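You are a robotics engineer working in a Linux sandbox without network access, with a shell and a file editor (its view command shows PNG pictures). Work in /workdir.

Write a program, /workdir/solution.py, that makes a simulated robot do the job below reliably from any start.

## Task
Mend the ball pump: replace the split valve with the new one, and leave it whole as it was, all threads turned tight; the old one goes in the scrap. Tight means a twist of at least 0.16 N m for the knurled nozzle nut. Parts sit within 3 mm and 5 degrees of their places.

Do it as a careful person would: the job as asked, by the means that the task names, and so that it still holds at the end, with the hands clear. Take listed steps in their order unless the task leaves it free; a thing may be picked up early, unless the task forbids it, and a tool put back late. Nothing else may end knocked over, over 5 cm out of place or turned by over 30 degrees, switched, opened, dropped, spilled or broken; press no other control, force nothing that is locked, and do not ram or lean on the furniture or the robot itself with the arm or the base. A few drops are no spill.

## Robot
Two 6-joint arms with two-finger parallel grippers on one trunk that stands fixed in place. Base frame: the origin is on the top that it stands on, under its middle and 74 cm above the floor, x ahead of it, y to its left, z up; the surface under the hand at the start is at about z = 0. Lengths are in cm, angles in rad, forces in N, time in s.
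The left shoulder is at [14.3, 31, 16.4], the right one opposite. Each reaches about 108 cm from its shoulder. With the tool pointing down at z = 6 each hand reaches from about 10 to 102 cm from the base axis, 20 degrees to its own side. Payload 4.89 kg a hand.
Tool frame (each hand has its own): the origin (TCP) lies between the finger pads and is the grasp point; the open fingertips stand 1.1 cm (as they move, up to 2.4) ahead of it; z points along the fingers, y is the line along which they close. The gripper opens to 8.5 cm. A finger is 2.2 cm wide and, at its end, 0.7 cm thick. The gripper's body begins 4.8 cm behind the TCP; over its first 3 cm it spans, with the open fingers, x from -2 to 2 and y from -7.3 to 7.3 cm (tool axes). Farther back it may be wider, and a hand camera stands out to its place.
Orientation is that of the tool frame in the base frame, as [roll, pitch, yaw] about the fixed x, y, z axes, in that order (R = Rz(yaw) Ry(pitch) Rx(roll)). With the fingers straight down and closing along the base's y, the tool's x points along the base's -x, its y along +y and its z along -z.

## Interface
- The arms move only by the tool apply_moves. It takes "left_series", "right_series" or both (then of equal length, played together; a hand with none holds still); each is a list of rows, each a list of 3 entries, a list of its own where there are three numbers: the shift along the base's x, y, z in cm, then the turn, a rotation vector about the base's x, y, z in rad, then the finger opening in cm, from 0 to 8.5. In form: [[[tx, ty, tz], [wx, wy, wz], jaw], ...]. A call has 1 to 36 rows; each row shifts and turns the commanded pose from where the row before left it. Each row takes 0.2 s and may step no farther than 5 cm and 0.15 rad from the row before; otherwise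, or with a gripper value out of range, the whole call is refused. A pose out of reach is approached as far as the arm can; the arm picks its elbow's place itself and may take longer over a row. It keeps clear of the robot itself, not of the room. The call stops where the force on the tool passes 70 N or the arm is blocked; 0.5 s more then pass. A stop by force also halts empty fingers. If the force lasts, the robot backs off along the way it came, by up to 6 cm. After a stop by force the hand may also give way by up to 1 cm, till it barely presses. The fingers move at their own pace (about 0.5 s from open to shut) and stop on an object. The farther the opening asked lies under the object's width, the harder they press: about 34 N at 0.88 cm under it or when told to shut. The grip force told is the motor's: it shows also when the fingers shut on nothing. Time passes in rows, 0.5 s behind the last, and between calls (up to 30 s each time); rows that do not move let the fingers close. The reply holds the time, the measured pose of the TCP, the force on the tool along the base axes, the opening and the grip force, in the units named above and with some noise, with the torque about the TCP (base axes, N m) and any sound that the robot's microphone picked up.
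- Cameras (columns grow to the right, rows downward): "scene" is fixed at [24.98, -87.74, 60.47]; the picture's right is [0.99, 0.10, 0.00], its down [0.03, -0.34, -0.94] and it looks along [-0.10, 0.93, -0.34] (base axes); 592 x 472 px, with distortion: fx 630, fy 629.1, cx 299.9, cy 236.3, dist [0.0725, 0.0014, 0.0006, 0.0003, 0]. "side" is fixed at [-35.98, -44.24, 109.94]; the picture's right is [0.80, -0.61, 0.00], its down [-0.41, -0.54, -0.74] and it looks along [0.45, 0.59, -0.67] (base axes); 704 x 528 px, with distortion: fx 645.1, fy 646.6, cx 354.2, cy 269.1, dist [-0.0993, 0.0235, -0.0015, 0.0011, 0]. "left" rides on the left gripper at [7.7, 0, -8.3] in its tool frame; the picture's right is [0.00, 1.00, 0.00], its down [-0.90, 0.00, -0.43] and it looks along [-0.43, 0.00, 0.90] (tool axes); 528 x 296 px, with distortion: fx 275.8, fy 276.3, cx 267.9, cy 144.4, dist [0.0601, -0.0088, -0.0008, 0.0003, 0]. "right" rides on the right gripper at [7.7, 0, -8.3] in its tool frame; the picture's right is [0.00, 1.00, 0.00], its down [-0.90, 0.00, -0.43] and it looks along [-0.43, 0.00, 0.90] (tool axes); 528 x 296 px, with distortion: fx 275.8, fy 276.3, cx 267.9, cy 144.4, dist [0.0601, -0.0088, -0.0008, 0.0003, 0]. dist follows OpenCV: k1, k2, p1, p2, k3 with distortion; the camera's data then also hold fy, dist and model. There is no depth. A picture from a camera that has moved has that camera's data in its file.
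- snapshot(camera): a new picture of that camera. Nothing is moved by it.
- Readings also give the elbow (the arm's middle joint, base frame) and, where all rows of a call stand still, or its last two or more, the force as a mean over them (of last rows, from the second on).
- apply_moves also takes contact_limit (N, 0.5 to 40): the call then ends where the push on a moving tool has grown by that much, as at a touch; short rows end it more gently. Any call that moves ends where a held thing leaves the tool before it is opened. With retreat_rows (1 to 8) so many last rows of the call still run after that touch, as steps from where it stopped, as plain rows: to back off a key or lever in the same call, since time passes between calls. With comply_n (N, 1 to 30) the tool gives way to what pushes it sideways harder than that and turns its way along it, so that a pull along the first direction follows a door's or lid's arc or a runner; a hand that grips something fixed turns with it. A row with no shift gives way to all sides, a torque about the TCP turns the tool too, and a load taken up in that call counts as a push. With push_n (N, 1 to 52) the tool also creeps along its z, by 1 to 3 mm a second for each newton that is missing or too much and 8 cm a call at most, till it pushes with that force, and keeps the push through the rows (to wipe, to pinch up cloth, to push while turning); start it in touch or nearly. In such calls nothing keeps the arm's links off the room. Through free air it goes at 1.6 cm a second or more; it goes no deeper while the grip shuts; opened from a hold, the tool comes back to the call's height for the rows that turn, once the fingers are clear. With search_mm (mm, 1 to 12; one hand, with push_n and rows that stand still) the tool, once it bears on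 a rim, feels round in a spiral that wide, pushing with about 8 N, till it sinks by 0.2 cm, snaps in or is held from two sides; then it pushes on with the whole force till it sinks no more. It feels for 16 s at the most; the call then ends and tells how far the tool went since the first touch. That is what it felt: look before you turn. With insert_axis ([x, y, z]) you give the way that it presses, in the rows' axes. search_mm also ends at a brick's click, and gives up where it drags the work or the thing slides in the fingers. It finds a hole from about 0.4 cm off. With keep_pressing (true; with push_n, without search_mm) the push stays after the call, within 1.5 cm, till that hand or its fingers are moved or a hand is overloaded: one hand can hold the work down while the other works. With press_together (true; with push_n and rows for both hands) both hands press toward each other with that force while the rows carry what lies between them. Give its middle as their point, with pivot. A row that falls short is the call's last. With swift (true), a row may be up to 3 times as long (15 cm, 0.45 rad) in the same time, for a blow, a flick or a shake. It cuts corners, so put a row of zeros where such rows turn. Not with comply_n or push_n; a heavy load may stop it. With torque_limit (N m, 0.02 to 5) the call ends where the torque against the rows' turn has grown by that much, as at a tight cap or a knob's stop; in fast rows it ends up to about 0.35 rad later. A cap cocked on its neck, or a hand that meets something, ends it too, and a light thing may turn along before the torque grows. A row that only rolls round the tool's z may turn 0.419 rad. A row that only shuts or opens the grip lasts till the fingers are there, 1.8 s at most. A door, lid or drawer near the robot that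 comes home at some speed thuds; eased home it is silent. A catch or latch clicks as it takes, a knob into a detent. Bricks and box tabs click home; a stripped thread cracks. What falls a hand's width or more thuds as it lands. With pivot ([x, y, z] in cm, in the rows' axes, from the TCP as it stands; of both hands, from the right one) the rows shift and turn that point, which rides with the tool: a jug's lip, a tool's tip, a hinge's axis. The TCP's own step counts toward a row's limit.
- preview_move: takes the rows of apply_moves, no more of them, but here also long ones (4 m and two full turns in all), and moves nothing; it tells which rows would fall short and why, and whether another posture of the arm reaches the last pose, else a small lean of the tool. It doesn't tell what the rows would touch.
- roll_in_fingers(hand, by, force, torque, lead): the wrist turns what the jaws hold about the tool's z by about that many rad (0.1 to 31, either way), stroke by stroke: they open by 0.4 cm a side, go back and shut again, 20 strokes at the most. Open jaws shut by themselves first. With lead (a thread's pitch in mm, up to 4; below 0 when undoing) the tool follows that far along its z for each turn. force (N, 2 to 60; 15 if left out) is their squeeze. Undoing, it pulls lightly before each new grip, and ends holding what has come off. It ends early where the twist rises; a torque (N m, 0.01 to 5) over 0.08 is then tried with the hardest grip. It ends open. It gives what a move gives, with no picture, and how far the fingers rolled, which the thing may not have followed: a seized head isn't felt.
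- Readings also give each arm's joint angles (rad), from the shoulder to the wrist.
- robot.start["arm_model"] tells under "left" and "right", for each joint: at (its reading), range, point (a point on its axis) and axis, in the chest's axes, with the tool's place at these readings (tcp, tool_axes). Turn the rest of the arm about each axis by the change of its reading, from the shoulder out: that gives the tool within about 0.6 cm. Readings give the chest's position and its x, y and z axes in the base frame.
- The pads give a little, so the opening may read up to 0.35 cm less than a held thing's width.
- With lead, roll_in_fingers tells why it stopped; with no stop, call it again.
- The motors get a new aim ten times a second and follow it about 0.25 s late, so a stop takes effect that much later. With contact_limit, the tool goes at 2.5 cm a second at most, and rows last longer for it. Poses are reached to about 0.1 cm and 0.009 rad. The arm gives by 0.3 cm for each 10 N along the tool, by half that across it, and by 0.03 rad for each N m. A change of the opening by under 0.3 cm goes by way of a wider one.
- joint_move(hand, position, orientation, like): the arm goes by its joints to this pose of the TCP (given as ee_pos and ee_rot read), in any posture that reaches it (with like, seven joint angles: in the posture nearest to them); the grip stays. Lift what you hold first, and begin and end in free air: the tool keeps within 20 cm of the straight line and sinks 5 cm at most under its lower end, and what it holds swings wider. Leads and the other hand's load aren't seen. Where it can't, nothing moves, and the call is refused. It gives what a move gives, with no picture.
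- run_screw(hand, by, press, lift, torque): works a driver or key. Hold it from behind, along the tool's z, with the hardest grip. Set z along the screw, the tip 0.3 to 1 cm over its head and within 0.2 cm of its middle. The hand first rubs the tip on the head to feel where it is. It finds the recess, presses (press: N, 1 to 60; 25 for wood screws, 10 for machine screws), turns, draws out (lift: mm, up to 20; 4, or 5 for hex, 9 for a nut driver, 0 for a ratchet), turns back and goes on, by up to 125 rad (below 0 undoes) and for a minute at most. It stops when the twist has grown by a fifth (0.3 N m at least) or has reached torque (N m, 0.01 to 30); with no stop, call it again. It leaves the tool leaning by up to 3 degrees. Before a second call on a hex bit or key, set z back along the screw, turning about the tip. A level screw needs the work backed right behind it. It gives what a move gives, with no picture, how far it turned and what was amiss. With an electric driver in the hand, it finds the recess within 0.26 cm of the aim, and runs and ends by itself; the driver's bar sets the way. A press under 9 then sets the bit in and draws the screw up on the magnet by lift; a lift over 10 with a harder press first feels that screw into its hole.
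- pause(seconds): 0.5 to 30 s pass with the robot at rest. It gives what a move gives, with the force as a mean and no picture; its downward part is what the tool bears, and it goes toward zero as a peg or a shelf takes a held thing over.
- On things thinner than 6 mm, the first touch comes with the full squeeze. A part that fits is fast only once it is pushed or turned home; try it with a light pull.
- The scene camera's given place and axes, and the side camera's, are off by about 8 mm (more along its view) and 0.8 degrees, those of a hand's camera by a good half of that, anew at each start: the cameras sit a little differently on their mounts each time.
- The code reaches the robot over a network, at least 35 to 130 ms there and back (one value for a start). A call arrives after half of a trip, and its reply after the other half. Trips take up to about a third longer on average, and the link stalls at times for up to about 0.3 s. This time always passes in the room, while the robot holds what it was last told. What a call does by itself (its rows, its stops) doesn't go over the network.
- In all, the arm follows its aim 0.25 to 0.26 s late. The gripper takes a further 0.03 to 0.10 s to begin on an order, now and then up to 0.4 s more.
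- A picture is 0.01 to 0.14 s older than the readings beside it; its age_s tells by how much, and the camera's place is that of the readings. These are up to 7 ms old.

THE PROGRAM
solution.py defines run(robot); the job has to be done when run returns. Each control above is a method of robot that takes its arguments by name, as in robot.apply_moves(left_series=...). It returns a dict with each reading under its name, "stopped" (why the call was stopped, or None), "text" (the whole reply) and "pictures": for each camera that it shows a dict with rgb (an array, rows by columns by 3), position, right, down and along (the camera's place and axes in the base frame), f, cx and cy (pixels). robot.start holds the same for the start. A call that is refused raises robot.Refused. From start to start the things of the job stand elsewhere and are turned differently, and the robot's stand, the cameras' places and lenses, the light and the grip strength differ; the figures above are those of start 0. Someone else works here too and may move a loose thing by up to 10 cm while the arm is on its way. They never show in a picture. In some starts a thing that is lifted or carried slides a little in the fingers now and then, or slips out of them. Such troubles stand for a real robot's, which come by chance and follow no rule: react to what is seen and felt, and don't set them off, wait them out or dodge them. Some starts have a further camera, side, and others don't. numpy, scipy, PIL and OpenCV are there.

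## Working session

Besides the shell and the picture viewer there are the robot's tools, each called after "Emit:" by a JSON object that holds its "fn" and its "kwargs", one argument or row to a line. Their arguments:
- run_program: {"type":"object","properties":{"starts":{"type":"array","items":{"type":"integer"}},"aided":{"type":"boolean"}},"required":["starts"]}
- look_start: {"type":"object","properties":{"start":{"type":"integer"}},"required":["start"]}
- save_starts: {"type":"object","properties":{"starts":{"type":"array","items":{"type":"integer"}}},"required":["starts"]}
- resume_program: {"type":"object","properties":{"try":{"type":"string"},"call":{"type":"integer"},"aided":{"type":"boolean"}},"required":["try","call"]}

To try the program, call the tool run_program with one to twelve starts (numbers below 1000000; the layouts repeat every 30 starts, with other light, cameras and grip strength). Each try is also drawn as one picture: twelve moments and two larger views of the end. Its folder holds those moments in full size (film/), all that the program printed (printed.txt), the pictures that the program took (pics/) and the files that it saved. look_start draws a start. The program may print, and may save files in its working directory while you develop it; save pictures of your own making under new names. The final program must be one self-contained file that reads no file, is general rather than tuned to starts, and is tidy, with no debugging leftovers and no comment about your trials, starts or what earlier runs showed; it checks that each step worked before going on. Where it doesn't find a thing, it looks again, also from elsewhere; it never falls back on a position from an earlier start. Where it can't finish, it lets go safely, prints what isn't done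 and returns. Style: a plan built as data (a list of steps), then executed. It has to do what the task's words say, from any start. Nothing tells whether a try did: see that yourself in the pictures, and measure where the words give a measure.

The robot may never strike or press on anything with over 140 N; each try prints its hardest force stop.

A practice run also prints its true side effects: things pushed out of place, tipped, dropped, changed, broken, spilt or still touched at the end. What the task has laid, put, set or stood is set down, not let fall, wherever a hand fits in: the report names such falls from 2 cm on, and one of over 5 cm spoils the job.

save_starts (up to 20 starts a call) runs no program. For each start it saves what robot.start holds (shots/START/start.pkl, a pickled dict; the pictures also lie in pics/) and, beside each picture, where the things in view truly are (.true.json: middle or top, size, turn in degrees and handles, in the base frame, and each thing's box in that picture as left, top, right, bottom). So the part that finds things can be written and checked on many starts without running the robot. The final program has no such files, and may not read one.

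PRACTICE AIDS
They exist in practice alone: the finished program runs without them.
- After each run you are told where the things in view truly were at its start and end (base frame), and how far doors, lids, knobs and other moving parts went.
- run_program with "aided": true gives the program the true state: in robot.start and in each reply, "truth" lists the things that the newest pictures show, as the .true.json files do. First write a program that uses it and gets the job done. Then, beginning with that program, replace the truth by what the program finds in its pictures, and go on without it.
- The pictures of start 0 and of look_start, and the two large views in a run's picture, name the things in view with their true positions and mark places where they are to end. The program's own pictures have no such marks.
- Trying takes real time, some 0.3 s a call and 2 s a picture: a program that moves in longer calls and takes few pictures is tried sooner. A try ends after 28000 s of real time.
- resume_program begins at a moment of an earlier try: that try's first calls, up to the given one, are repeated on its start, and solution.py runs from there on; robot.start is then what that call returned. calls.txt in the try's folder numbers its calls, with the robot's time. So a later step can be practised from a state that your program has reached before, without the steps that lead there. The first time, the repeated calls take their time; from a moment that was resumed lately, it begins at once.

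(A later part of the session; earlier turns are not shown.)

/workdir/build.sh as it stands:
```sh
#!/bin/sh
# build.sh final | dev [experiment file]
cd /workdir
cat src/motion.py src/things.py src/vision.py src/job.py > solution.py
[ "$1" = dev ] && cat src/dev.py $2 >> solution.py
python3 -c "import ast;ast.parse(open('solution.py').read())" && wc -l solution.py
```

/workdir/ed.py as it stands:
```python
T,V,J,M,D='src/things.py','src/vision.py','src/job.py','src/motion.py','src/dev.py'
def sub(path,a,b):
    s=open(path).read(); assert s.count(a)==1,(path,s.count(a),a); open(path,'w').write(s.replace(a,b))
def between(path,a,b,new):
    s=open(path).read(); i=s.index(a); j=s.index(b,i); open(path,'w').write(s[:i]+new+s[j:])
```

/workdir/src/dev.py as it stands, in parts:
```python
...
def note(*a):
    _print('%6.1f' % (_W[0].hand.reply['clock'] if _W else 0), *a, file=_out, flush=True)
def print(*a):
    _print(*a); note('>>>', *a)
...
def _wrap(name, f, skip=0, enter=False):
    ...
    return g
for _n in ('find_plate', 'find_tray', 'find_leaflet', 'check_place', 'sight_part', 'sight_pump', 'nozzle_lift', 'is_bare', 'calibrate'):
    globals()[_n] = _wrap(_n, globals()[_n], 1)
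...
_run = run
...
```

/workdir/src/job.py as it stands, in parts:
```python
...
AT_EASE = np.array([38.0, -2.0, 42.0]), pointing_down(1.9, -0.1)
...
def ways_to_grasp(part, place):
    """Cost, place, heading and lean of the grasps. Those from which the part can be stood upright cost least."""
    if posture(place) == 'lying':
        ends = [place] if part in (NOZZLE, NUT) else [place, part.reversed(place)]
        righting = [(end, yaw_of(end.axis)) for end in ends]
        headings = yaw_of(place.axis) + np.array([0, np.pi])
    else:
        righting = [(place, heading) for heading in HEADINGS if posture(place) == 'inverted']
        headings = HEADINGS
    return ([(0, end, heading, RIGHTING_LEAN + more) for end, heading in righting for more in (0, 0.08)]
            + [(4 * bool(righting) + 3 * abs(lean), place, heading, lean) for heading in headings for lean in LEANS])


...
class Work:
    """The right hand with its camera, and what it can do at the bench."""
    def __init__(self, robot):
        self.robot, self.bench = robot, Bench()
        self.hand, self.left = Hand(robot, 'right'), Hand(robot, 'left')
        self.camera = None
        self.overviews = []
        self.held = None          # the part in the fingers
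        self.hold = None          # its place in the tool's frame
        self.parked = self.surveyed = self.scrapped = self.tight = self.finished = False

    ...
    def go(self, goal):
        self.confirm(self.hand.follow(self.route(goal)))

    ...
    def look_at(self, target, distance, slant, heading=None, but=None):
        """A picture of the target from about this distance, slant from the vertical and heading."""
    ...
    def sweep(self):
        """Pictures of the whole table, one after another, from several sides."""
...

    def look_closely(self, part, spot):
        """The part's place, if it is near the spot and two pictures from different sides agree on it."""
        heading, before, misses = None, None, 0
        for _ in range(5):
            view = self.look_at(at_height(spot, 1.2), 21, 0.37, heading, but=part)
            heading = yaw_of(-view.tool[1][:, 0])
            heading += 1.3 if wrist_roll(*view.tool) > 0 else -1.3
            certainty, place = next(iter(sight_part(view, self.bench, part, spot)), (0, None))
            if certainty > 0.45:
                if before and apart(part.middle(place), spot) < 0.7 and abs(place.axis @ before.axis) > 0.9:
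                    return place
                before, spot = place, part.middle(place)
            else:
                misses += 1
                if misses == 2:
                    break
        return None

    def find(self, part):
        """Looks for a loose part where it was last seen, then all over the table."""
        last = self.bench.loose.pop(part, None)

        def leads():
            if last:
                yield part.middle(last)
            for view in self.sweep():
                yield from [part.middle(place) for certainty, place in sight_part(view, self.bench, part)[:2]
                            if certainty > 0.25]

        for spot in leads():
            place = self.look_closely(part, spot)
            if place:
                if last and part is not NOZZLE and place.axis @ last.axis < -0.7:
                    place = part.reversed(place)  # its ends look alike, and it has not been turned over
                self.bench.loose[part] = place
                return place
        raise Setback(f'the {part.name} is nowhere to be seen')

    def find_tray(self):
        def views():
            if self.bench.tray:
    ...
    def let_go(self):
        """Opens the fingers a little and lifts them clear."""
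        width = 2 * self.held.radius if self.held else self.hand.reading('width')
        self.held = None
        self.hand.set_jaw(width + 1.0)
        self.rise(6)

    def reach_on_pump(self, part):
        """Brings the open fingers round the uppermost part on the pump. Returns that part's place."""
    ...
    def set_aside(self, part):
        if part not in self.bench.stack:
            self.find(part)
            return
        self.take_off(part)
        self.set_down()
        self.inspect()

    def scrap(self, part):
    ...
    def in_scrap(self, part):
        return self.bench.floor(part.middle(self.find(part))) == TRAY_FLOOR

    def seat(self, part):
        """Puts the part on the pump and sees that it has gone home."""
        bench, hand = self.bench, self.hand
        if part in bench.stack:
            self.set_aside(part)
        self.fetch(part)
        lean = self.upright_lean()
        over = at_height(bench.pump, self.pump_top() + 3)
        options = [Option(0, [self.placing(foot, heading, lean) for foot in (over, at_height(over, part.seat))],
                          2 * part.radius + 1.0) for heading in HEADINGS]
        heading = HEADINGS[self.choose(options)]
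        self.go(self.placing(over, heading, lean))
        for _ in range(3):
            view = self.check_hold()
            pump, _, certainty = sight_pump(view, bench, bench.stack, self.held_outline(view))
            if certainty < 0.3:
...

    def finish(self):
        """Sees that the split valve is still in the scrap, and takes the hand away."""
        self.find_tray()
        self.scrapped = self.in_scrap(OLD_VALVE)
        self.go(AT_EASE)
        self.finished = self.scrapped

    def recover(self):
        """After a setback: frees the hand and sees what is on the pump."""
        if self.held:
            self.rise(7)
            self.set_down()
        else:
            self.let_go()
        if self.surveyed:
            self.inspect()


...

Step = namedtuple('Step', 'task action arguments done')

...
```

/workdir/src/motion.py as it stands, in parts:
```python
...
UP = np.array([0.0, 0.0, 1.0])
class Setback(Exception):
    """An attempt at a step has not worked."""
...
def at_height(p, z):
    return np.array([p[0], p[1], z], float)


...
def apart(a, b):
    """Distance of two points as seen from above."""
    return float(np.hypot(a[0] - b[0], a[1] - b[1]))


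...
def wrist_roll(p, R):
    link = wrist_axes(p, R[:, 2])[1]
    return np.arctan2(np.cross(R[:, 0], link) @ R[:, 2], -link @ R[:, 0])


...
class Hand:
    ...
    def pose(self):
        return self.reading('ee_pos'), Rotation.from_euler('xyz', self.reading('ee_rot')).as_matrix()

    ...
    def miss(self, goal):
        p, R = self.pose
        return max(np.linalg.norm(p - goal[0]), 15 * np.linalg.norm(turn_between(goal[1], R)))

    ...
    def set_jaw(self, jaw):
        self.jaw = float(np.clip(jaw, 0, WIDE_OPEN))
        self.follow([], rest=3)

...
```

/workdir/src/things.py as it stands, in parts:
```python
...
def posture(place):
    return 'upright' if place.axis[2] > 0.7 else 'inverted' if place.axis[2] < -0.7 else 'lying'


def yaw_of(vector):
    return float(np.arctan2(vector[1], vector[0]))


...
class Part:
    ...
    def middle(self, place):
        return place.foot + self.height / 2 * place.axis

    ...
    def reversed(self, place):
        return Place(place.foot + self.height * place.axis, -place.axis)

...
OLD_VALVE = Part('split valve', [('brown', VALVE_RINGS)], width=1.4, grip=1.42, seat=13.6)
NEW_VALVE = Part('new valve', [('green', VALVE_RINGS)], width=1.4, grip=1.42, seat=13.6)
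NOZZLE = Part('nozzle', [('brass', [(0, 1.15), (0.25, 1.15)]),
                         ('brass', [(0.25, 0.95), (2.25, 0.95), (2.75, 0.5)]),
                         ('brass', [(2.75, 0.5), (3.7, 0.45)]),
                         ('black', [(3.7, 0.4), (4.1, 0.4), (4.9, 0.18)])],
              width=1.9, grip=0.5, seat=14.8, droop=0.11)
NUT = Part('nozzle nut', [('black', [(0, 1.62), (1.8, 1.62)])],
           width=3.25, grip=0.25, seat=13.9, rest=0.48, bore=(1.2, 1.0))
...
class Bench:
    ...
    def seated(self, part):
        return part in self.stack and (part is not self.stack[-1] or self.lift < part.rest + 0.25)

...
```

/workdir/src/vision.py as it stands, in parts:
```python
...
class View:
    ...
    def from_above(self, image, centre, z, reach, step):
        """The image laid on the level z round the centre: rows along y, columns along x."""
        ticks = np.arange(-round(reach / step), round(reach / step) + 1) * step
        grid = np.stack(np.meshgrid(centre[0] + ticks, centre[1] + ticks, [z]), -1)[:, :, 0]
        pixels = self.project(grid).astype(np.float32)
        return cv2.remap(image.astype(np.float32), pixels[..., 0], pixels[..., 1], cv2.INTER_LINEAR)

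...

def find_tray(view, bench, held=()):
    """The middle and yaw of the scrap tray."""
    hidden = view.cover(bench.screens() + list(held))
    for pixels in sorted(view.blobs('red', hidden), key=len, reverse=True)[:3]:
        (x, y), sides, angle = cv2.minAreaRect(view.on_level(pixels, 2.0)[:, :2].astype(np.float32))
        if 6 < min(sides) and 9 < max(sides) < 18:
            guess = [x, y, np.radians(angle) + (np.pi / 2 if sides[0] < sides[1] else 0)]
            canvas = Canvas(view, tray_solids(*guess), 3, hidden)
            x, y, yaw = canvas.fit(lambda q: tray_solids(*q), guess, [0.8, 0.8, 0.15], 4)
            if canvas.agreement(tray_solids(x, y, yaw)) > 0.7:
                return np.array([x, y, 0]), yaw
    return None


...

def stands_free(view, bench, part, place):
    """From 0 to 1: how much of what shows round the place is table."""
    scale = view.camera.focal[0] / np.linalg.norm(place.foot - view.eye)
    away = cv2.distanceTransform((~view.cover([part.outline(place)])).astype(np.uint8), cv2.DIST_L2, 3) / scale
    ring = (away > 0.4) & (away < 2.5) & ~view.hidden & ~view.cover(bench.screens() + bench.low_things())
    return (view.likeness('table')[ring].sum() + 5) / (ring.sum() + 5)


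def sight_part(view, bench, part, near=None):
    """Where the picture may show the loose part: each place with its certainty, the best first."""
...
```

```bash
cd /workdir && cat > e10.py <<'E'
from ed import *
sub(V,'''def stands_free(''','''def shows_dimple(view, place):
    """Whether the upper end of a standing valve is darker in its middle, as only its top is."""
    top = place.foot + NEW_VALVE.height * UP
    face = np.log(view.from_above(view.rgb.mean(axis=2), top, top[2], 0.6, 0.04) + 4)
    ticks = np.arange(-15, 16) * 0.04
    radii = [np.hypot(*np.meshgrid(ticks - x, ticks - y)) for x, y in product(ticks[12:19:2], repeat=2)]
    return max(np.median(face[(r > 0.33) & (r < 0.47)]) - face[r < 0.24].mean() for r in radii) > 0.12


def stands_free(''')
sub(J,"ends = [place] if part in (NOZZLE, NUT) else [place, part.reversed(place)]","ends = [place, part.reversed(place)] if part is OLD_VALVE else [place]")
between(J,"    def look_closely(","    def find_tray(",'''    def look_closely(self, part, spot):
        """Two sightings (view and place) of the part near the spot, from different sides, that agree."""
        heading, before, misses = None, None, 0
        for _ in range(5):
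            view = self.look_at(at_height(spot, 1.2), 21, 0.37, heading, but=part)
            heading = yaw_of(-view.tool[1][:, 0])
            heading += 1.3 if wrist_roll(*view.tool) > 0 else -1.3
            certainty, place = next(iter(sight_part(view, self.bench, part, spot)), (0, None))
            if certainty > 0.45:
                if before and apart(part.middle(place), spot) < 0.7 and abs(place.axis @ before[1].axis) > 0.9:
                    return [before, (view, place)]
                before, spot = (view, place), part.middle(place)
            else:
                misses += 1
                if misses == 2:
                    break
        return []

    def find(self, part):
        """Looks for a loose part where it was last seen, then all over the table."""
        last = self.bench.loose.pop(part, None)

        def leads():
            if last:
                yield part.middle(last)
            for view in self.sweep():
                yield from [part.middle(place) for certainty, place in sight_part(view, self.bench, part)[:2]
                            if certainty > 0.25]

        for spot in leads():
            sightings = self.look_closely(part, spot)
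            if sightings:
                place = sightings[-1][1]
                if part is NEW_VALVE and posture(place) == 'upright':
                    wrong_way = not any(shows_dimple(*sighting) for sighting in sightings)
                else:  # where the ends look alike, it is taken to point as it did
                    wrong_way = last and part is not NOZZLE and place.axis @ last.axis < -0.7
                self.bench.loose[part] = part.reversed(place) if wrong_way else place
                return self.bench.loose[part]
        raise Setback(f'the {part.name} is nowhere to be seen')

''')
sub(J,'''        bench, hand = self.bench, self.hand
        if part in bench.stack:
            self.set_aside(part)
''','''        bench, hand = self.bench, self.hand
        if OLD_VALVE in bench.stack:
            raise Setback('the split valve is still in the pump')
        if part in bench.stack:
            self.set_aside(part)
''')
between(J,"    def finish(self):","    def recover(",'''    def check_scrap(self):
        self.find_tray()
        self.scrapped = self.scrap_checked = self.in_scrap(OLD_VALVE)

    def withdraw(self):
        self.go(AT_EASE)

    def is_away(self):
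        return not self.held and self.hand.miss(AT_EASE) < 3

''')
sub(J,"self.parked = self.surveyed = self.scrapped = self.tight = self.finished = False","self.parked = self.surveyed = self.scrapped = self.tight = self.scrap_checked = False")
s=open(J).read(); i=s.index("Step = namedtuple('Step'")
open(J,'w').write(s[:i]+'''Step = namedtuple('Step', 'task action arguments done vital', defaults=[True])  # without a vital step the work ends


def is_off(part):
    """While the split valve is in the pump, the part has to be off it and found."""
    return lambda work: OLD_VALVE not in work.bench.stack or part in work.bench.loose


def is_seated(part):
    return lambda work: work.bench.seated(part)


PLAN = [
    Step('move the left arm out of the way', Work.park, [], lambda work: work.parked),
    Step('find the pump, the new valve and the scrap tray', Work.survey, [], lambda work: work.surveyed),
    Step('unscrew the nut and set it aside', Work.set_aside, [NUT], is_off(NUT)),
    Step('lift the nozzle off and set it aside', Work.set_aside, [NOZZLE], is_off(NOZZLE)),
    Step('put the split valve in the scrap', Work.scrap, [OLD_VALVE], lambda work: work.scrapped, vital=False),
    Step('put the new valve in', Work.seat, [NEW_VALVE], is_seated(NEW_VALVE)),
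    Step('put the nozzle back', Work.seat, [NOZZLE], is_seated(NOZZLE)),
    Step('put the nut back', Work.seat, [NUT], is_seated(NUT)),
    Step('turn the nut tight', Work.tighten, [NUT], lambda work: work.tight),
    Step('see that the split valve is still in the scrap', Work.check_scrap, [], lambda work: work.scrap_checked,
         vital=False),
    Step('take the hand away', Work.withdraw, [], Work.is_away),
]
ATTEMPTS = 6


def attempt(work, action, *arguments):
    """Does the action and tells whether it went without a setback."""
    try:
        action(work, *arguments)
        return True
    except (Setback, work.robot.Refused, cv2.error, ValueError) as setback:
        print(f'Setback: {setback}.')
        return False


def run(robot):
    work, attempts = Work(robot), Counter()
    while True:
        due = [step for step in PLAN if not step.done(work) and (step.vital or attempts[step.task] < ATTEMPTS)]
        if not due or attempts[due[0].task] == ATTEMPTS:
            break
        attempts[due[0].task] += 1
        if not attempt(work, due[0].action, *due[0].arguments):
            any(attempt(work, Work.recover) for _ in range(3))
    unreached = PLAN[PLAN.index(due[0]):] if due else []
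    undone = [step.task for step in PLAN if step in unreached or not step.done(work)]
    print('Not done: ' + '; '.join(undone) + '.' if undone else 'The pump is mended and the split valve is in the scrap.')
''')
sub(D,"'nozzle_lift', 'is_bare',","'nozzle_lift', 'is_bare', 'shows_dimple',")
E
python3 e10.py
cat > flip.py <<'E'
# forces the turn-over paths: the program is told once that a part is upside down
_sd = shows_dimple; _n_lies = [0]
def shows_dimple(view, place):
    r = _sd(view, place)
    if FLIP_VALVE and _W[0].scrapped and _n_lies[0] < 2:
        _n_lies[0] += 1; return False
    return r
_seat = Work.seat; _lied = []
def _seat2(work, part):
    if part is NUT and FLIP_NUT and not _lied:
        _lied.append(1); work.bench.loose[NUT] = NUT.reversed(work.bench.loose[NUT])
    _seat(work, part)
PLAN[:] = [s._replace(action=_wrap('STEP ' + s.task, _seat2, 9, True)) if s.task == 'put the nut back' else s for s in PLAN]
FLIP_VALVE = FLIP_NUT = True
def measure(work):
    h = work.hand
    work.reach_on_pump(NUT); h.set_jaw(0)
    base = work.robot.pause(seconds=1)['right_ft_torque'][2]; y0 = yaw_of(h.pose[1][:, 0]); out = []
    for k in range(22):
        r = work.robot.apply_moves(right_series=[[[0, 0, 0], [0, 0, 0.006 if k < 14 else 0.03], 0]] + [[[0, 0, 0], [0, 0, 0], 0]] * 3); h.reply = r
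        out.append('%.3f:%.2f' % (yaw_of(h.pose[1][:, 0]) - y0, r['right_ft_torque'][2] - base))
    note('BREAKAWAY', *out); h.aim = h.pose; work.let_go()
def experiment(robot):
    _run(robot)
    measure(_W[0])
E
./build.sh dev flip.py
```

```text
1631 solution.py
```

Emit:
{"fn": "run_program", "kwargs": {
  "starts": [8,0,3,21,4,11],
  "aided": true
}}

```text
start 8: the program ran to its end; ended at 1007 s after 563 calls; force stops 0; side effects: none; picture: runs/018_start8/film.png
truly, at the start (base frame, cm): valve middle [3.9, 9.1, 1.2], turned -79.0 degrees; pump nozzle middle [17.0, 20.0, 17.3], turned -90.0 degrees; knurled nozzle nut middle [17.0, 20.0, 14.8], turned -90.0 degrees; scrap top [21.5, 40.4, 0.4], turned -61.0 degrees; ream of paper middle [-5.0, 84.8, 38.3], turned 2.0 degrees; wiring chart middle [51.4, -45.0, 13.3], turned -90.0 degrees; insulating tape middle [53.0, -12.0, 1.0], turned -90.0 degrees
truly, at the end (base frame, cm): valve middle [17.0, 20.0, 14.8], turned -112.0 degrees; pump nozzle middle [17.0, 20.0, 17.3], turned -71.0 degrees; knurled nozzle nut middle [19.0, 6.0, 0.9], turned -171.0 degrees; split valve middle [21.5, 40.4, 1.6], turned -120.0 degrees; scrap top [21.6, 40.4, 0.4], turned -61.0 degrees; pump body middle [17.0, 20.0, 7.9], turned -90.0 degrees; scrap tray middle [21.6, 40.4, 1.4], turned -61.0 degrees; leaflet middle [44.2, 25.9, 13.3], turned -81.0 degrees; ream of paper middle [-5.0, 84.8, 38.3], turned 2.0 degrees
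Setback: the nozzle nut is not where the fingers would close.
Setback: the nozzle nut is not where the fingers would close.
Setback: the nozzle nut is not where the fingers would close.
Setback: the nozzle nut is not where the fingers would close.
Setback: the nozzle nut is not where the fingers would close.
Setback: the nozzle nut is not where the fingers would close.
Not done: put the nut back; turn the nut tight; see that the split valve is still in the scrap; take the hand away.

start 0: the program ran to its end; ended at 1012 s after 579 calls; force stops 0; side effects: none; picture: runs/018_start0/film.png
truly, at the start (base frame, cm): valve middle [3.9, 17.6, 1.2], turned 80.0 degrees; pump nozzle middle [17.0, 20.0, 17.3], turned -90.0 degrees; knurled nozzle nut middle [17.0, 20.0, 14.8], turned -90.0 degrees; scrap top [24.1, 37.3, 0.4], turned -75.0 degrees; leaflet middle [44.9, 20.0, 13.3], turned -89.0 degrees; pump body middle [17.0, 20.0, 7.9], turned -90.0 degrees
truly, at the end (base frame, cm): valve middle [17.0, 20.0, 14.8], turned 36.0 degrees; pump nozzle middle [17.0, 20.0, 17.3], turned -72.0 degrees; knurled nozzle nut middle [19.0, 6.0, 0.9], turned -170.0 degrees; split valve middle [24.1, 37.3, 1.6], turned -90.0 degrees; scrap top [24.1, 37.3, 0.4], turned -75.0 degrees; pump body middle [17.0, 20.0, 7.9], turned -90.0 degrees; scrap tray middle [24.1, 37.3, 1.4], turned -75.0 degrees; leaflet middle [44.9, 20.0, 13.3], turned -89.0 degrees
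Setback: the nozzle nut is not where the fingers would close.
Setback: the nozzle nut is not where the fingers would close.
Setback: the nozzle nut is not where the fingers would close.
Setback: the nozzle nut is not where the fingers would close.
Setback: the nozzle nut is not where the fingers would close.
Setback: the nozzle nut is not where the fingers would close.
Not done: put the nut back; turn the nut tight; see that the split valve is still in the scrap; take the hand away.

start 3: the program ran to its end; ended at 1139 s after 568 calls; force stops 0; side effects: none; picture: runs/018_start3/film.png
truly, at the start (base frame, cm): valve middle [9.6, 16.0, 1.2], turned -14.0 degrees; pump nozzle middle [17.0, 25.0, 17.3], turned -90.0 degrees; knurled nozzle nut middle [17.0, 25.0, 14.8], turned -90.0 degrees; scrap top [18.8, 39.6, 0.4], turned -86.0 degrees; wiring chart middle [51.4, -40.0, 13.3], turned -90.0 degrees; leaflet middle [39.9, 26.2, 13.3], turned -94.0 degrees; pump body middle [17.0, 25.0, 7.9], turned -90.0 degrees; scrap tray middle [18.8, 39.6, 1.4], turned -86.0 degrees; insulating tape middle [53.0, -7.0, 1.0], turned -90.0 degrees
truly, at the end (base frame, cm): valve middle [17.0, 25.0, 14.8], turned -177.0 degrees; pump nozzle middle [17.0, 24.9, 17.3], turned -69.0 degrees; knurled nozzle nut middle [17.0, 11.0, 0.9], turned -162.0 degrees; split valve middle [19.8, 39.8, 1.6], turned 15.0 degrees; scrap top [18.8, 39.6, 0.4], turned -86.0 degrees; pump body middle [17.0, 25.0, 7.9], turned -90.0 degrees; scrap tray middle [18.8, 39.6, 1.4], turned -86.0 degrees; leaflet middle [39.9, 26.2, 13.3], turned -94.0 degrees
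Setback: the nozzle nut is not where the fingers would close.
Setback: the nozzle nut is not where the fingers would close.
Setback: the nozzle nut is not where the fingers would close.
Setback: the nozzle nut is not where the fingers would close.
Setback: the nozzle nut is not where the fingers would close.
Setback: the nozzle nut is not where the fingers would close.
Not done: put the nut back; turn the nut tight; see that the split valve is still in the scrap; take the hand away.

start 21: the program ran to its end; ended at 975 s after 562 calls; force stops 0; side effects: none; picture: runs/018_start21/film.png
truly, at the start (base frame, cm): valve middle [11.2, 8.8, 1.2], turned -138.0 degrees; pump nozzle middle [17.0, 20.0, 17.3], turned -90.0 degrees; knurled nozzle nut middle [17.0, 20.0, 14.8], turned -90.0 degrees; scrap top [25.7, 37.2, 0.4], turned -76.0 degrees; ream of paper middle [-5.0, 84.8, 38.3], turned 2.0 degrees; leaflet middle [44.4, 22.8, 13.3], turned -86.0 degrees; insulating tape middle [53.0, -12.0, 1.0], turned -90.0 degrees
truly, at the end (base frame, cm): valve middle [17.0, 20.0, 14.8], turned 174.0 degrees; pump nozzle middle [17.0, 19.9, 17.3], turned -72.0 degrees; knurled nozzle nut middle [19.0, 6.0, 0.9], turned -161.0 degrees; split valve middle [25.9, 37.2, 1.6], turned -106.0 degrees; scrap top [25.7, 37.2, 0.4], turned -76.0 degrees; pump body middle [17.0, 20.0, 7.9], turned -90.0 degrees; scrap tray middle [25.7, 37.2, 1.4], turned -76.0 degrees; leaflet middle [44.4, 22.8, 13.3], turned -86.0 degrees; ream of paper middle [-5.0, 84.8, 38.3], turned 2.0 degrees
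Setback: the nozzle nut is not where the fingers would close.
Setback: the nozzle nut is not where the fingers would close.
Setback: the nozzle nut is not where the fingers would close.
Setback: the nozzle nut is not where the fingers would close.
Setback: the nozzle nut is not where the fingers would close.
Setback: the nozzle nut is not where the fingers would close.
Not done: put the nut back; turn the nut tight; see that the split valve is still in the scrap; take the hand away.

start 4: the program ran to its end; ended at 424 s after 221 calls; force stops 0; side effects: none; picture: runs/018_start4/film.png
truly, at the start (base frame, cm): valve middle [17.4, 36.1, 1.2], turned 1.0 degrees; pump nozzle middle [17.0, 20.0, 17.3], turned -90.0 degrees; knurled nozzle nut middle [17.0, 20.0, 14.8], turned -90.0 degrees; scrap top [29.6, 27.4, 0.4], turned -78.0 degrees; leaflet middle [49.8, 24.3, 13.3], turned -94.0 degrees; insulating tape middle [53.0, -12.0, 1.0], turned -90.0 degrees
truly, at the end (base frame, cm): valve middle [12.1, 30.3, 0.7], turned -45.0 degrees; pump nozzle middle [19.1, -3.9, 2.5], turned -122.0 degrees; knurled nozzle nut middle [19.0, 6.1, 0.9], turned -154.0 degrees; split valve middle [29.6, 27.4, 1.6], turned -107.0 degrees; scrap top [29.6, 27.4, 0.4], turned -78.0 degrees; pump body middle [17.0, 20.0, 7.9], turned -90.0 degrees; scrap tray middle [29.6, 27.4, 1.4], turned -78.0 degrees; leaflet middle [49.8, 24.3, 13.3], turned -94.0 degrees
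Setback: there is no room for the hand.
Setback: there is no room for the hand.
Setback: there is no room for the hand.
Setback: there is no room for the hand.
Setback: there is no room for the hand.
Setback: there is no room for the hand.
Not done: put the new valve in; put the nozzle back; put the nut back; turn the nut tight; see that the split valve is still in the scrap; take the hand away.
Traceback (most recent call last):
  File "solution.py", line 1602, in run
    try: globals().get('experiment', _run)(robot)
         ~~~~~~~~~~~~~~~~~~~~~~~~~~~~~~~~~^^^^^^^
  File "solution.py", line 1631, in experiment
    measure(_W[0])
    ~~~~~~~^^^^^^^
  File "solution.py", line 1623, in measure
    work.reach_on_pump(NUT); h.set_jaw(0)
    ~~~~~~~~~~~~~~~~~~^^^^^
  File "solution.py", line 1160, in reach_on_pump
    place = bench.mounted(part)
  File "solution.py", line 415, in mounted
    lift = self.lift if part is self.stack[-1] and self.lift > 0.2 else 0.0
                                ~~~~~~~~~~^^^^
IndexError: list index out of range

start 11: the program ran to its end; ended at 951 s after 441 calls; force stops 0; side effects: pump valve is still touched; picture: runs/018_start11/film.png
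truly, at the start (base frame, cm): valve middle [21.8, 9.8, 1.2], turned -103.0 degrees; pump nozzle middle [17.0, 20.0, 17.3], turned -90.0 degrees; knurled nozzle nut middle [17.0, 20.0, 14.8], turned -90.0 degrees; scrap top [2.5, 19.2, 0.4], turned -167.0 degrees; leaflet middle [38.0, 21.3, 13.3], turned -99.0 degrees; pump body middle [17.0, 20.0, 7.9], turned -90.0 degrees; insulating tape middle [53.0, -12.0, 1.0], turned -90.0 degrees
truly, at the end (base frame, cm): valve middle [2.6, 6.3, 47.6], turned 97.0 degrees; pump nozzle middle [16.9, -6.1, 2.5], turned -117.0 degrees; knurled nozzle nut middle [17.0, 3.7, 0.9], turned -170.0 degrees; split valve middle [2.3, 20.5, 1.6], turned -96.0 degrees; scrap top [2.5, 19.2, 0.4], turned -167.0 degrees
Setback: there is no room for the hand.
Setback: there is no room for the hand.
Setback: there is no room for the hand.
Setback: there is no room for the hand.
Setback: the new valve is nowhere to be seen.
Setback: there is no room for the hand.
Setback: there is no room for the hand.
Setback: there is no room for the hand.
Setback: the new valve is nowhere to be seen.
Setback: there is no room for the hand.
Setback: there is no room for the hand.
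Setback: there is no room for the hand.
Setback: the new valve is nowhere to be seen.
Setback: there is no room for the hand.
Setback: there is no room for the hand.
Setback: there is no room for the hand.
Setback: the new valve is nowhere to be seen.
Setback: there is no room for the hand.
Setback: there is no room for the hand.
Setback: there is no room for the hand.
Setback: the new valve is nowhere to be seen.
Setback: there is no room for the hand.
Setback: there is no room for the hand.
Setback: there is no room for the hand.
Not done: put the new valve in; put the nozzle back; put the nut back; turn the nut tight; see that the split valve is still in the scrap; take the hand away.
Traceback (most recent call last):
  File "solution.py", line 1602, in run
    try: globals().get('experiment', _run)(robot)
         ~~~~~~~~~~~~~~~~~~~~~~~~~~~~~~~~~^^^^^^^
  File "solution.py", line 1631, in experiment
    measure(_W[0])
    ~~~~~~~^^^^^^^
  File "solution.py", line 1623, in measure
    work.reach_on_pump(NUT); h.set_jaw(0)
    ~~~~~~~~~~~~~~~~~~^^^^^
  File "solution.py", line 1160, in reach_on_pump
    place = bench.mounted(part)
  File "solution.py", line 415, in mounted
    lift = self.lift if part is self.stack[-1] and self.lift > 0.2 else 0.0
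                                ~~~~~~~~~~^^^^
IndexError: list index out of range
```

```bash
cd /workdir && awk '/STEP put the new valve in/{f=1} f' runs/018_start0/out.txt | cut -c1-230 | head -150
```

```text
 287.5 STEP put the new valve in
 287.5   pick_up new valve
 287.5     find new valve
 287.5       choose cost 0.00 heading 1.57 lean 0.02 jaw 6.0 room 2.6
 292.9       PIC 24 look_at<look_closely [ 3.66 17.97 12.46] | new valve [3.9, 17.6, 1.2] t0 | nozzle [19.0, -4.0, 2.5] t0 | nozzle nut [19.0, 6.0, 0.9] t0
 292.9       sight_part  new valve [ 3.89 17.59  1.2 ] -> [[0.77856076, Place([ 3.92 17.6   0.  ] [0. 0. 1.])]] (0.2s)
 292.9       choose cost 0.77 heading 0.52 lean 0.02 jaw 6.0 room 2.8
 296.8       PIC 25 look_at<look_closely [ 4.05 17.96 12.4 ] | new valve [3.9, 17.6, 1.2] t0 | nozzle [19.0, -4.0, 2.5] t0 | nozzle nut [19.0, 6.0, 0.9] t0
 296.8       sight_part  new valve [ 3.92 17.6   1.2 ] -> [[0.83844554, Place([ 3.89 17.6   0.  ] [0. 0. 1.])]] (0.2s)
 296.8       shows_dimple Place([ 3.92 17.6   0.  ] [0. 0. 1.]) -> True (0.0s)
 296.8       shows_dimple Place([ 3.89 17.6   0.  ] [0. 0. 1.]) -> True (0.0s)
 296.8     choose cost 0.00 heading -3.93 lean -0.79 jaw 3.2 room 3.0
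 302.8     PIC 26 pick_up<g [-1.25 22.85  8.78] | new valve [3.9, 17.6, 1.2] t0 | nozzle [19.0, -4.0, 2.5] t0 | nozzle nut [19.0, 6.0, 0.9] t0
 302.8     check_place  new valve Place([ 3.89 17.6   2.4 ] [-0. -0. -1.]) -> Place([ 4.   17.55  2.4 ] [ 0.  0. -1.]) (0.0s)
 304.2     PIC 27 pick_up<g [ 1.26 20.29  5.42] | new valve [3.9, 17.6, 1.2] t0 | nozzle [19.0, -4.0, 2.5] t0 | nozzle nut [19.0, 6.0, 0.9] t0
 304.2     check_place  new valve Place([ 4.   17.55  2.4 ] [ 0.  0. -1.]) -> Place([ 4.   17.53  2.4 ] [ 0.  0. -1.]) (0.0s)
 308.2     hold new valve [0.71 0.   1.66] lean 2.35 w 1.38 err [ 0.09 -0.04  0.09]
 310.7   set_down
 310.7     choose cost 0.00 heading 1.57 lean 0.78 jaw 3.2 room 2.5
 323.9     PIC 28 check_hold<g [27.03  6.16  8.38] | new valve [27.0, 8.0, 6.8] t90 | nozzle [19.0, -4.0, 2.5] t0 | nozzle nut [19.0, 6.0, 0.9] t0
 323.9     hold new valve [0.71 0.   1.64] lean 2.35 w 1.38 err [ 0.05 -0.03  0.06]
 323.9     is_bare [26.99  7.94  0.  ] [#] -> True (0.0s)
 323.9     lower [26.99  6.1   2.37] #
 328.3       touch True [27.04  6.11  2.5 ] foot [27.04  6.76  0.84]
 328.3       let_go
 331.6   pick_up new valve
 331.6     find new valve
 331.6       choose cost 0.00 heading 1.05 lean 0.02 jaw 6.0 room 7.3
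 335.0       PIC 29 look_at<look_closely [27.01  8.37 12.44] | new valve [27.0, 7.9, 0.7] t90 | nozzle [19.0, -4.0, 2.5] t0 | nozzle nut [19.0, 6.0, 0.9] t0
 335.0       sight_part  new valve [27.03  7.96  0.84] -> [[0.88790333, Place([27.05  6.68  0.7 ] [-0.02  1.    0.  ])]] (0.2s)
 335.0       choose cost 0.77 heading 0.00 lean 0.02 jaw 6.0 room 8.8
 338.7       PIC 30 look_at<look_closely [27.39  8.16 12.41] | new valve [27.0, 7.9, 0.7] t90 | nozzle [19.0, -4.0, 2.5] t0 | nozzle nut [19.0, 6.0, 0.9] t0
 338.7       sight_part  new valve [27.03  7.88  0.7 ] -> [[0.90, Place([26.98  6.74  0.7 ] [0. 1. 0.])]] (0.2s)
 338.7     choose cost 0.00 heading 1.57 lean -0.79 jaw 3.2 room 1.2
 344.4     PIC 31 pick_up<g [26.97 15.1   8.23] | new valve [27.0, 7.9, 0.7] t90 | nozzle [19.0, -4.0, 2.5] t0 | nozzle nut [19.0, 6.0, 0.9] t0
 344.4     check_place  new valve Place([26.98  6.74  0.7 ] [0. 1. 0.]) -> Place([27.02  6.63  0.7 ] [0. 1. 0.]) (0.1s)
 345.8     PIC 32 pick_up<g [26.97 11.54  4.86] | new valve [27.0, 7.9, 0.7] t90 | nozzle [19.0, -4.0, 2.5] t0 | nozzle nut [19.0, 6.0, 0.9] t0
 345.8     check_place  new valve Place([27.02  6.63  0.7 ] [0. 1. 0.]) -> Place([26.99  6.61  0.7 ] [0.03 1.   0.  ]) (0.1s)
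 350.0     hold new valve [0.57 0.   3.23] lean 0.79 w 1.36 err [ 0.06 -0.05  0.06]
 352.5   set_down
 352.5     choose cost 0.00 heading 1.57 lean 0.79 jaw 3.2 room 2.7
 358.5     PIC 33 check_hold<g [27.02  6.1   8.63] | new valve [27.0, 8.0, 7.2] t179 | nozzle [19.0, -4.0, 2.5] t0 | nozzle nut [19.0, 6.0, 0.9] t0
 358.5     hold new valve [0.57 0.   3.18] lean 0.79 w 1.36 err [ 0.06 -0.02 -0.02]
 358.5     is_bare [26.99  7.94  0.  ] [#] -> True (0.0s)
 358.5     lower [26.99  6.1   2.65] #
 363.1       touch True [27.02  6.11  2.58] foot [27.01  7.95 -0.07]
 363.1       let_go
 366.4   pick_up new valve
 366.4     find new valve
 366.4       choose cost 0.00 heading 1.05 lean 0.02 jaw 6.0 room 7.3
 369.7       PIC 34 look_at<look_closely [26.91  8.38 12.34] | new valve [27.0, 8.0, 1.2] t180 | nozzle [19.0, -4.0, 2.5] t0 | nozzle nut [19.0, 6.0, 0.9] t0
 369.7       sight_part  new valve [27.01  7.95  1.13] -> [[0.8533336, Place([26.97  7.91  0.  ] [0. 0. 1.])]] (0.2s)
 369.7       choose cost 0.74 heading 0.00 lean 0.02 jaw 6.0 room 8.7
 373.6       PIC 35 look_at<look_closely [27.34  8.13 12.37] | new valve [27.0, 8.0, 1.2] t180 | nozzle [19.0, -4.0, 2.5] t0 | nozzle nut [19.0, 6.0, 0.9] t0
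 373.6       sight_part  new valve [26.97  7.91  1.2 ] -> [[0.88026756, Place([27.01  7.99  0.  ] [0. 0. 1.])]] (0.2s)
 373.6       shows_dimple Place([26.97  7.91  0.  ] [0. 0. 1.]) -> False (0.0s)
 373.6       shows_dimple Place([27.01  7.99  0.  ] [0. 0. 1.]) -> False (0.0s)
 373.6     choose cost 0.00 heading 1.31 lean -0.79 jaw 3.2 room 3.2
 378.7     PIC 36 pick_up<g [28.91 15.1   8.69] | new valve [27.0, 8.0, 1.2] t180 | nozzle [19.0, -4.0, 2.5] t0 | nozzle nut [19.0, 6.0, 0.9] t0
 378.7     check_place  new valve Place([27.01  7.99  2.4 ] [-0. -0. -1.]) -> Place([26.99  7.88  2.4 ] [ 0.  0. -1.]) (0.0s)
 380.2     PIC 37 pick_up<g [27.98 11.64  5.41] | new valve [27.0, 8.0, 1.2] t180 | nozzle [19.0, -4.0, 2.5] t0 | nozzle nut [19.0, 6.0, 0.9] t0
 380.2     check_place  new valve Place([26.99  7.88  2.4 ] [ 0.  0. -1.]) -> Place([26.95  7.86  2.4 ] [ 0.  0. -1.]) (0.0s)
 384.3     hold new valve [0.64 0.   1.76] lean 2.35 w 1.42 err [ 0.11 -0.03  0.11]
 386.9   set_down
 386.9     choose cost 0.00 heading 1.57 lean 0.78 jaw 3.2 room 2.5
 395.1     PIC 38 check_hold<g [26.95  5.95  8.48] | new valve [27.0, 7.9, 6.9] t90 | nozzle [19.0, -4.0, 2.5] t0 | nozzle nut [19.0, 6.0, 0.9] t0
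 395.1     hold new valve [0.64 0.   1.64] lean 2.35 w 1.42 err [ 0.07  0.05 -0.01]
 395.1     is_bare [26.99  7.94  0.  ] [#] -> True (0.0s)
 395.1     lower [26.99  6.04  2.31] #
 399.4       touch True [26.95  6.03  2.51] foot [26.95  6.73  0.9 ]
 399.4       let_go
 402.7   pick_up new valve
 402.7     find new valve
 402.7       choose cost 0.00 heading 1.05 lean 0.02 jaw 6.0 room 7.3
 406.0       PIC 39 look_at<look_closely [26.98  8.35 12.38] | new valve [26.9, 8.0, 0.7] t90 | nozzle [19.0, -4.0, 2.5] t0 | nozzle nut [19.0, 6.0, 0.9] t0
 406.0       sight_part  new valve [26.95  7.93  0.9 ] -> [[0.8923548, Place([26.93  6.74  0.7 ] [-0.01  1.    0.  ])]] (0.2s)
 406.0       choose cost 0.75 heading 0.00 lean 0.02 jaw 6.0 room 8.6
 409.6       PIC 40 look_at<look_closely [27.29  8.26 12.37] | new valve [26.9, 8.0, 0.7] t90 | nozzle [19.0, -4.0, 2.5] t0 | nozzle nut [19.0, 6.0, 0.9] t0
 409.6       sight_part  new valve [26.91  7.94  0.7 ] -> [[0.91737795, Place([26.92  6.78  0.7 ] [-0.01  1.    0.  ])]] (0.2s)
 409.6     choose cost 0.00 heading -4.70 lean -0.79 jaw 3.2 room 0.9
 415.1     PIC 41 pick_up<g [26.82 15.09  8.24] | new valve [26.9, 8.0, 0.7] t90 | nozzle [19.0, -4.0, 2.5] t0 | nozzle nut [19.0, 6.0, 0.9] t0
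 415.1     check_place  new valve Place([26.92  6.78  0.7 ] [-0.01  1.    0.  ]) -> Place([26.95  6.65  0.7 ] [-0.02  1.    0.  ]) (0.1s)
 416.7     PIC 42 pick_up<g [26.85 11.67  4.87] | new valve [26.9, 8.0, 0.7] t90 | nozzle [19.0, -4.0, 2.5] t0 | nozzle nut [19.0, 6.0, 0.9] t0
 416.7     check_place  new valve Place([26.95  6.65  0.7 ] [-0.02  1.    0.  ]) -> Place([26.97  6.62  0.7 ] [-0.02  1.    0.  ]) (0.1s)
 420.9     hold new valve [ 0.53 -0.    3.27] lean 0.78 w 1.42 err [ 0.13 -0.01  0.13]
 423.4   set_down
 423.4     choose cost 0.00 heading 1.57 lean 0.78 jaw 3.2 room 2.8
 430.0     PIC 43 check_hold<g [26.99  6.04  8.7 ] | new valve [27.0, 7.9, 7.4] t1 | nozzle [19.0, -4.0, 2.5] t0 | nozzle nut [19.0, 6.0, 0.9] t0
 430.0     hold new valve [ 0.53 -0.    3.17] lean 0.78 w 1.42 err [0.08 0.01 0.09]
 430.0     is_bare [26.99  7.94  0.  ] [#] -> True (0.0s)
 430.0     lower [26.99  6.08  2.63] #
 434.6       touch True [27.01  6.13  2.54] foot [27.    8.   -0.08]
 434.6       let_go
 437.9   pick_up new valve
 437.9     find new valve
 437.9       choose cost 0.00 heading 1.05 lean 0.02 jaw 6.0 room 7.3
 441.3       PIC 44 look_at<look_closely [27.02  8.4  12.42] | new valve [27.0, 8.0, 1.2] t0 | nozzle [19.0, -4.0, 2.5] t0 | nozzle nut [19.0, 6.0, 0.9] t0
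 441.3       sight_part  new valve [27.01  7.99  1.12] -> [[0.8152599, Place([27.    7.95  0.  ] [0. 0. 1.])]] (0.2s)
 441.3       choose cost 0.74 heading 0.00 lean 0.02 jaw 6.0 room 8.7
 445.0       PIC 45 look_at<look_closely [27.36  8.19 12.38] | new valve [27.0, 8.0, 1.2] t0 | nozzle [19.0, -4.0, 2.5] t0 | nozzle nut [19.0, 6.0, 0.9] t0
 445.0       sight_part  new valve [27.    7.95  1.2 ] -> [[0.8581057, Place([26.96  7.98  0.  ] [0. 0. 1.])]] (0.2s)
 445.0       shows_dimple Place([27.    7.95  0.  ] [0. 0. 1.]) -> True (0.0s)
 445.0     choose cost 0.00 heading 1.05 lean -0.00 jaw 3.2 room 5.0
 448.8     PIC 46 pick_up<g [26.97  7.92 11.75] | new valve [27.0, 8.0, 1.2] t0 | nozzle [19.0, -4.0, 2.5] t0 | nozzle nut [19.0, 6.0, 0.9] t0
 448.8     check_place  new valve Place([26.96  7.98  0.  ] [0. 0. 1.]) -> Place([26.97  7.92  0.  ] [0. 0. 1.]) (0.0s)
 450.2     PIC 47 pick_up<g [26.99  7.92  7.05] | new valve [27.0, 8.0, 1.2] t0 | nozzle [19.0, -4.0, 2.5] t0 | nozzle nut [19.0, 6.0, 0.9] t0
 450.2     check_place  new valve Place([26.97  7.92  0.  ] [0. 0. 1.]) -> Place([26.94  7.9   0.  ] [0. 0. 1.]) (0.0s)
 454.2     hold new valve [ 0.05 -0.    3.85] lean -0.01 w 1.41 err [0.11 0.04 0.  ]
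 456.7   choose cost 0.00 heading 1.31 lean -0.01 jaw 2.4 room 1.3
 460.3   PIC 48 check_hold<g [16.98 19.91 21.69] | nozzle [19.0, -4.0, 2.5] t0 | nozzle nut [19.0, 6.0, 0.9] t0
 460.3   hold new valve [0.05 0.   3.98] lean -0.01 w 1.41 err [ 0.15 -0.    0.19]
 460.3   sight_pump  [] [#] -> [[16.94 19.93  0.  ], 0.00, 0.9269204] (0.0s)
 464.1   touch True [16.98 20.04 18.43] foot [16.97 20.   14.45]
 482.1   feel [16.98 19.73 17.47] 
 482.1   let_go
 486.8   inspect
 486.8     choose cost 0.00 heading 1.57 lean 0.35 jaw 6.0 room 7.1
 488.9     PIC 49 look_at<inspect [16.67 17.84 24.99] | split valve [24.1, 37.3, 1.6] t0 | nozzle [19.0, -4.0, 2.5] t0 | nozzle nut [19.0, 6.0, 0.9] t0
 488.9     sight_pump  [nozzle, nozzle nut] -> [[16.99 19.71  0.  ], -2.17, 0.42327726] (0.7s)
 488.9     sight_pump  [split valve] -> [[16.99 19.91  0.  ], -1.12, -1.0] (0.2s)
 488.9     sight_pump  [new valve] -> [[16.99 19.91  0.  ], -0.08, 0.91483456] (0.1s)
 488.9 STEP put the nozzle back
 488.9   pick_up nozzle
 488.9     find nozzle
 488.9       choose cost 0.00 heading 1.05 lean 0.02 jaw 6.0 room 6.7
 494.4       PIC 50 look_at<look_closely [18.9  -3.66 12.26] | nozzle [19.0, -4.0, 2.5] t0 | nozzle nut [19.0, 6.0, 0.9] t0
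 494.4       sight_part  nozzle [18.97 -4.05  2.39] -> [[0.82732856, Place([18.99 -4.    0.  ] [0. 0. 1.])]] (0.9s)
 494.4       choose cost 0.76 heading 0.00 lean 0.02 jaw 6.0 room 9.2
 498.9       PIC 51 look_at<look_closely [19.29 -3.78 12.22] | nozzle [19.0, -4.0, 2.5] t0 | nozzle nut [19.0, 6.0, 0.9] t0
 498.9       sight_part  nozzle [18.99 -4.    2.45] -> [[0.88254994, Place([19.01 -3.98  0.  ] [0. 0. 1.])]] (1.0s)
 498.9     choose cost 0.00 heading 0.79 lean -0.00 jaw 4.1 room 4.8
 502.8     PIC 52 pick_up<g [18.99 -4.04 10.83] | nozzle [19.0, -4.0, 2.5] t0 | nozzle nut [19.0, 6.0, 0.9] t0
 502.8     check_place  nozzle Place([19.01 -3.98  0.  ] [0. 0. 1.]) -> Place([18.99 -4.05  0.  ] [0. 0. 1.]) (0.1s)
 504.3     PIC 53 pick_up<g [19.   -4.08  6.01] | nozzle [19.0, -4.0, 2.5] t0 | nozzle nut [19.0, 6.0, 0.9] t0
 504.3     check_place  nozzle Place([18.99 -4.05  0.  ] [0. 0. 1.]) -> Place([18.99 -4.03  0.  ] [0. 0. 1.]) (0.1s)
 508.5     hold nozzle [0.02 0.   2.79] lean 0.01 w 1.91 err [ 0.03 -0.04  0.05]
 511.1   choose cost 0.00 heading 1.31 lean 0.01 jaw 3.3 room 2.6
 515.8   PIC 54 check_hold<g [16.98 19.94 21.93] | split valve [24.1, 37.3, 1.6] t0 | nozzle nut [19.0, 6.0, 0.9] t0
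 515.8   hold nozzle [0.02 0.   2.91] lean 0.01 w 1.91 err [0.07 0.   0.13]
 515.8   sight_pump  [new valve] [#] -> [[16.96 19.87  0.  ], 0.00, 0.952849] (0.0s)
 520.9   touch True [17.   19.91 17.6 ] foot [17.   19.89 14.69]
 520.9   let_go
 524.3   inspect
 524.3     choose cost 0.00 heading 1.57 lean 0.35 jaw 6.0 room 7.1
 526.4     PIC 55 look_at<inspect [16.71 17.86 25.1 ] | split valve [24.1, 37.3, 1.6] t0 | nozzle nut [19.0, 6.0, 0.9] t0
 526.4     sight_pump  [new valve, nozzle, nozzle nut] -> [[16.98 19.86  0.  ], -2.40, 0.41818714] (0.7s)
 526.4     sight_pump  [split valve] -> [[16.97 19.91  0.  ], -1.10, -0.9999969] (0.2s)
 526.4     sight_pump  [new valve] -> [[16.97 19.91  0.  ], -1.10, -1.0] (0.2s)
 526.4     sight_pump  [new valve, nozzle] -> [[16.98 19.91  0.  ], -0.10, 0.8838312] (0.3s)
 526.4 STEP put the nut back
```

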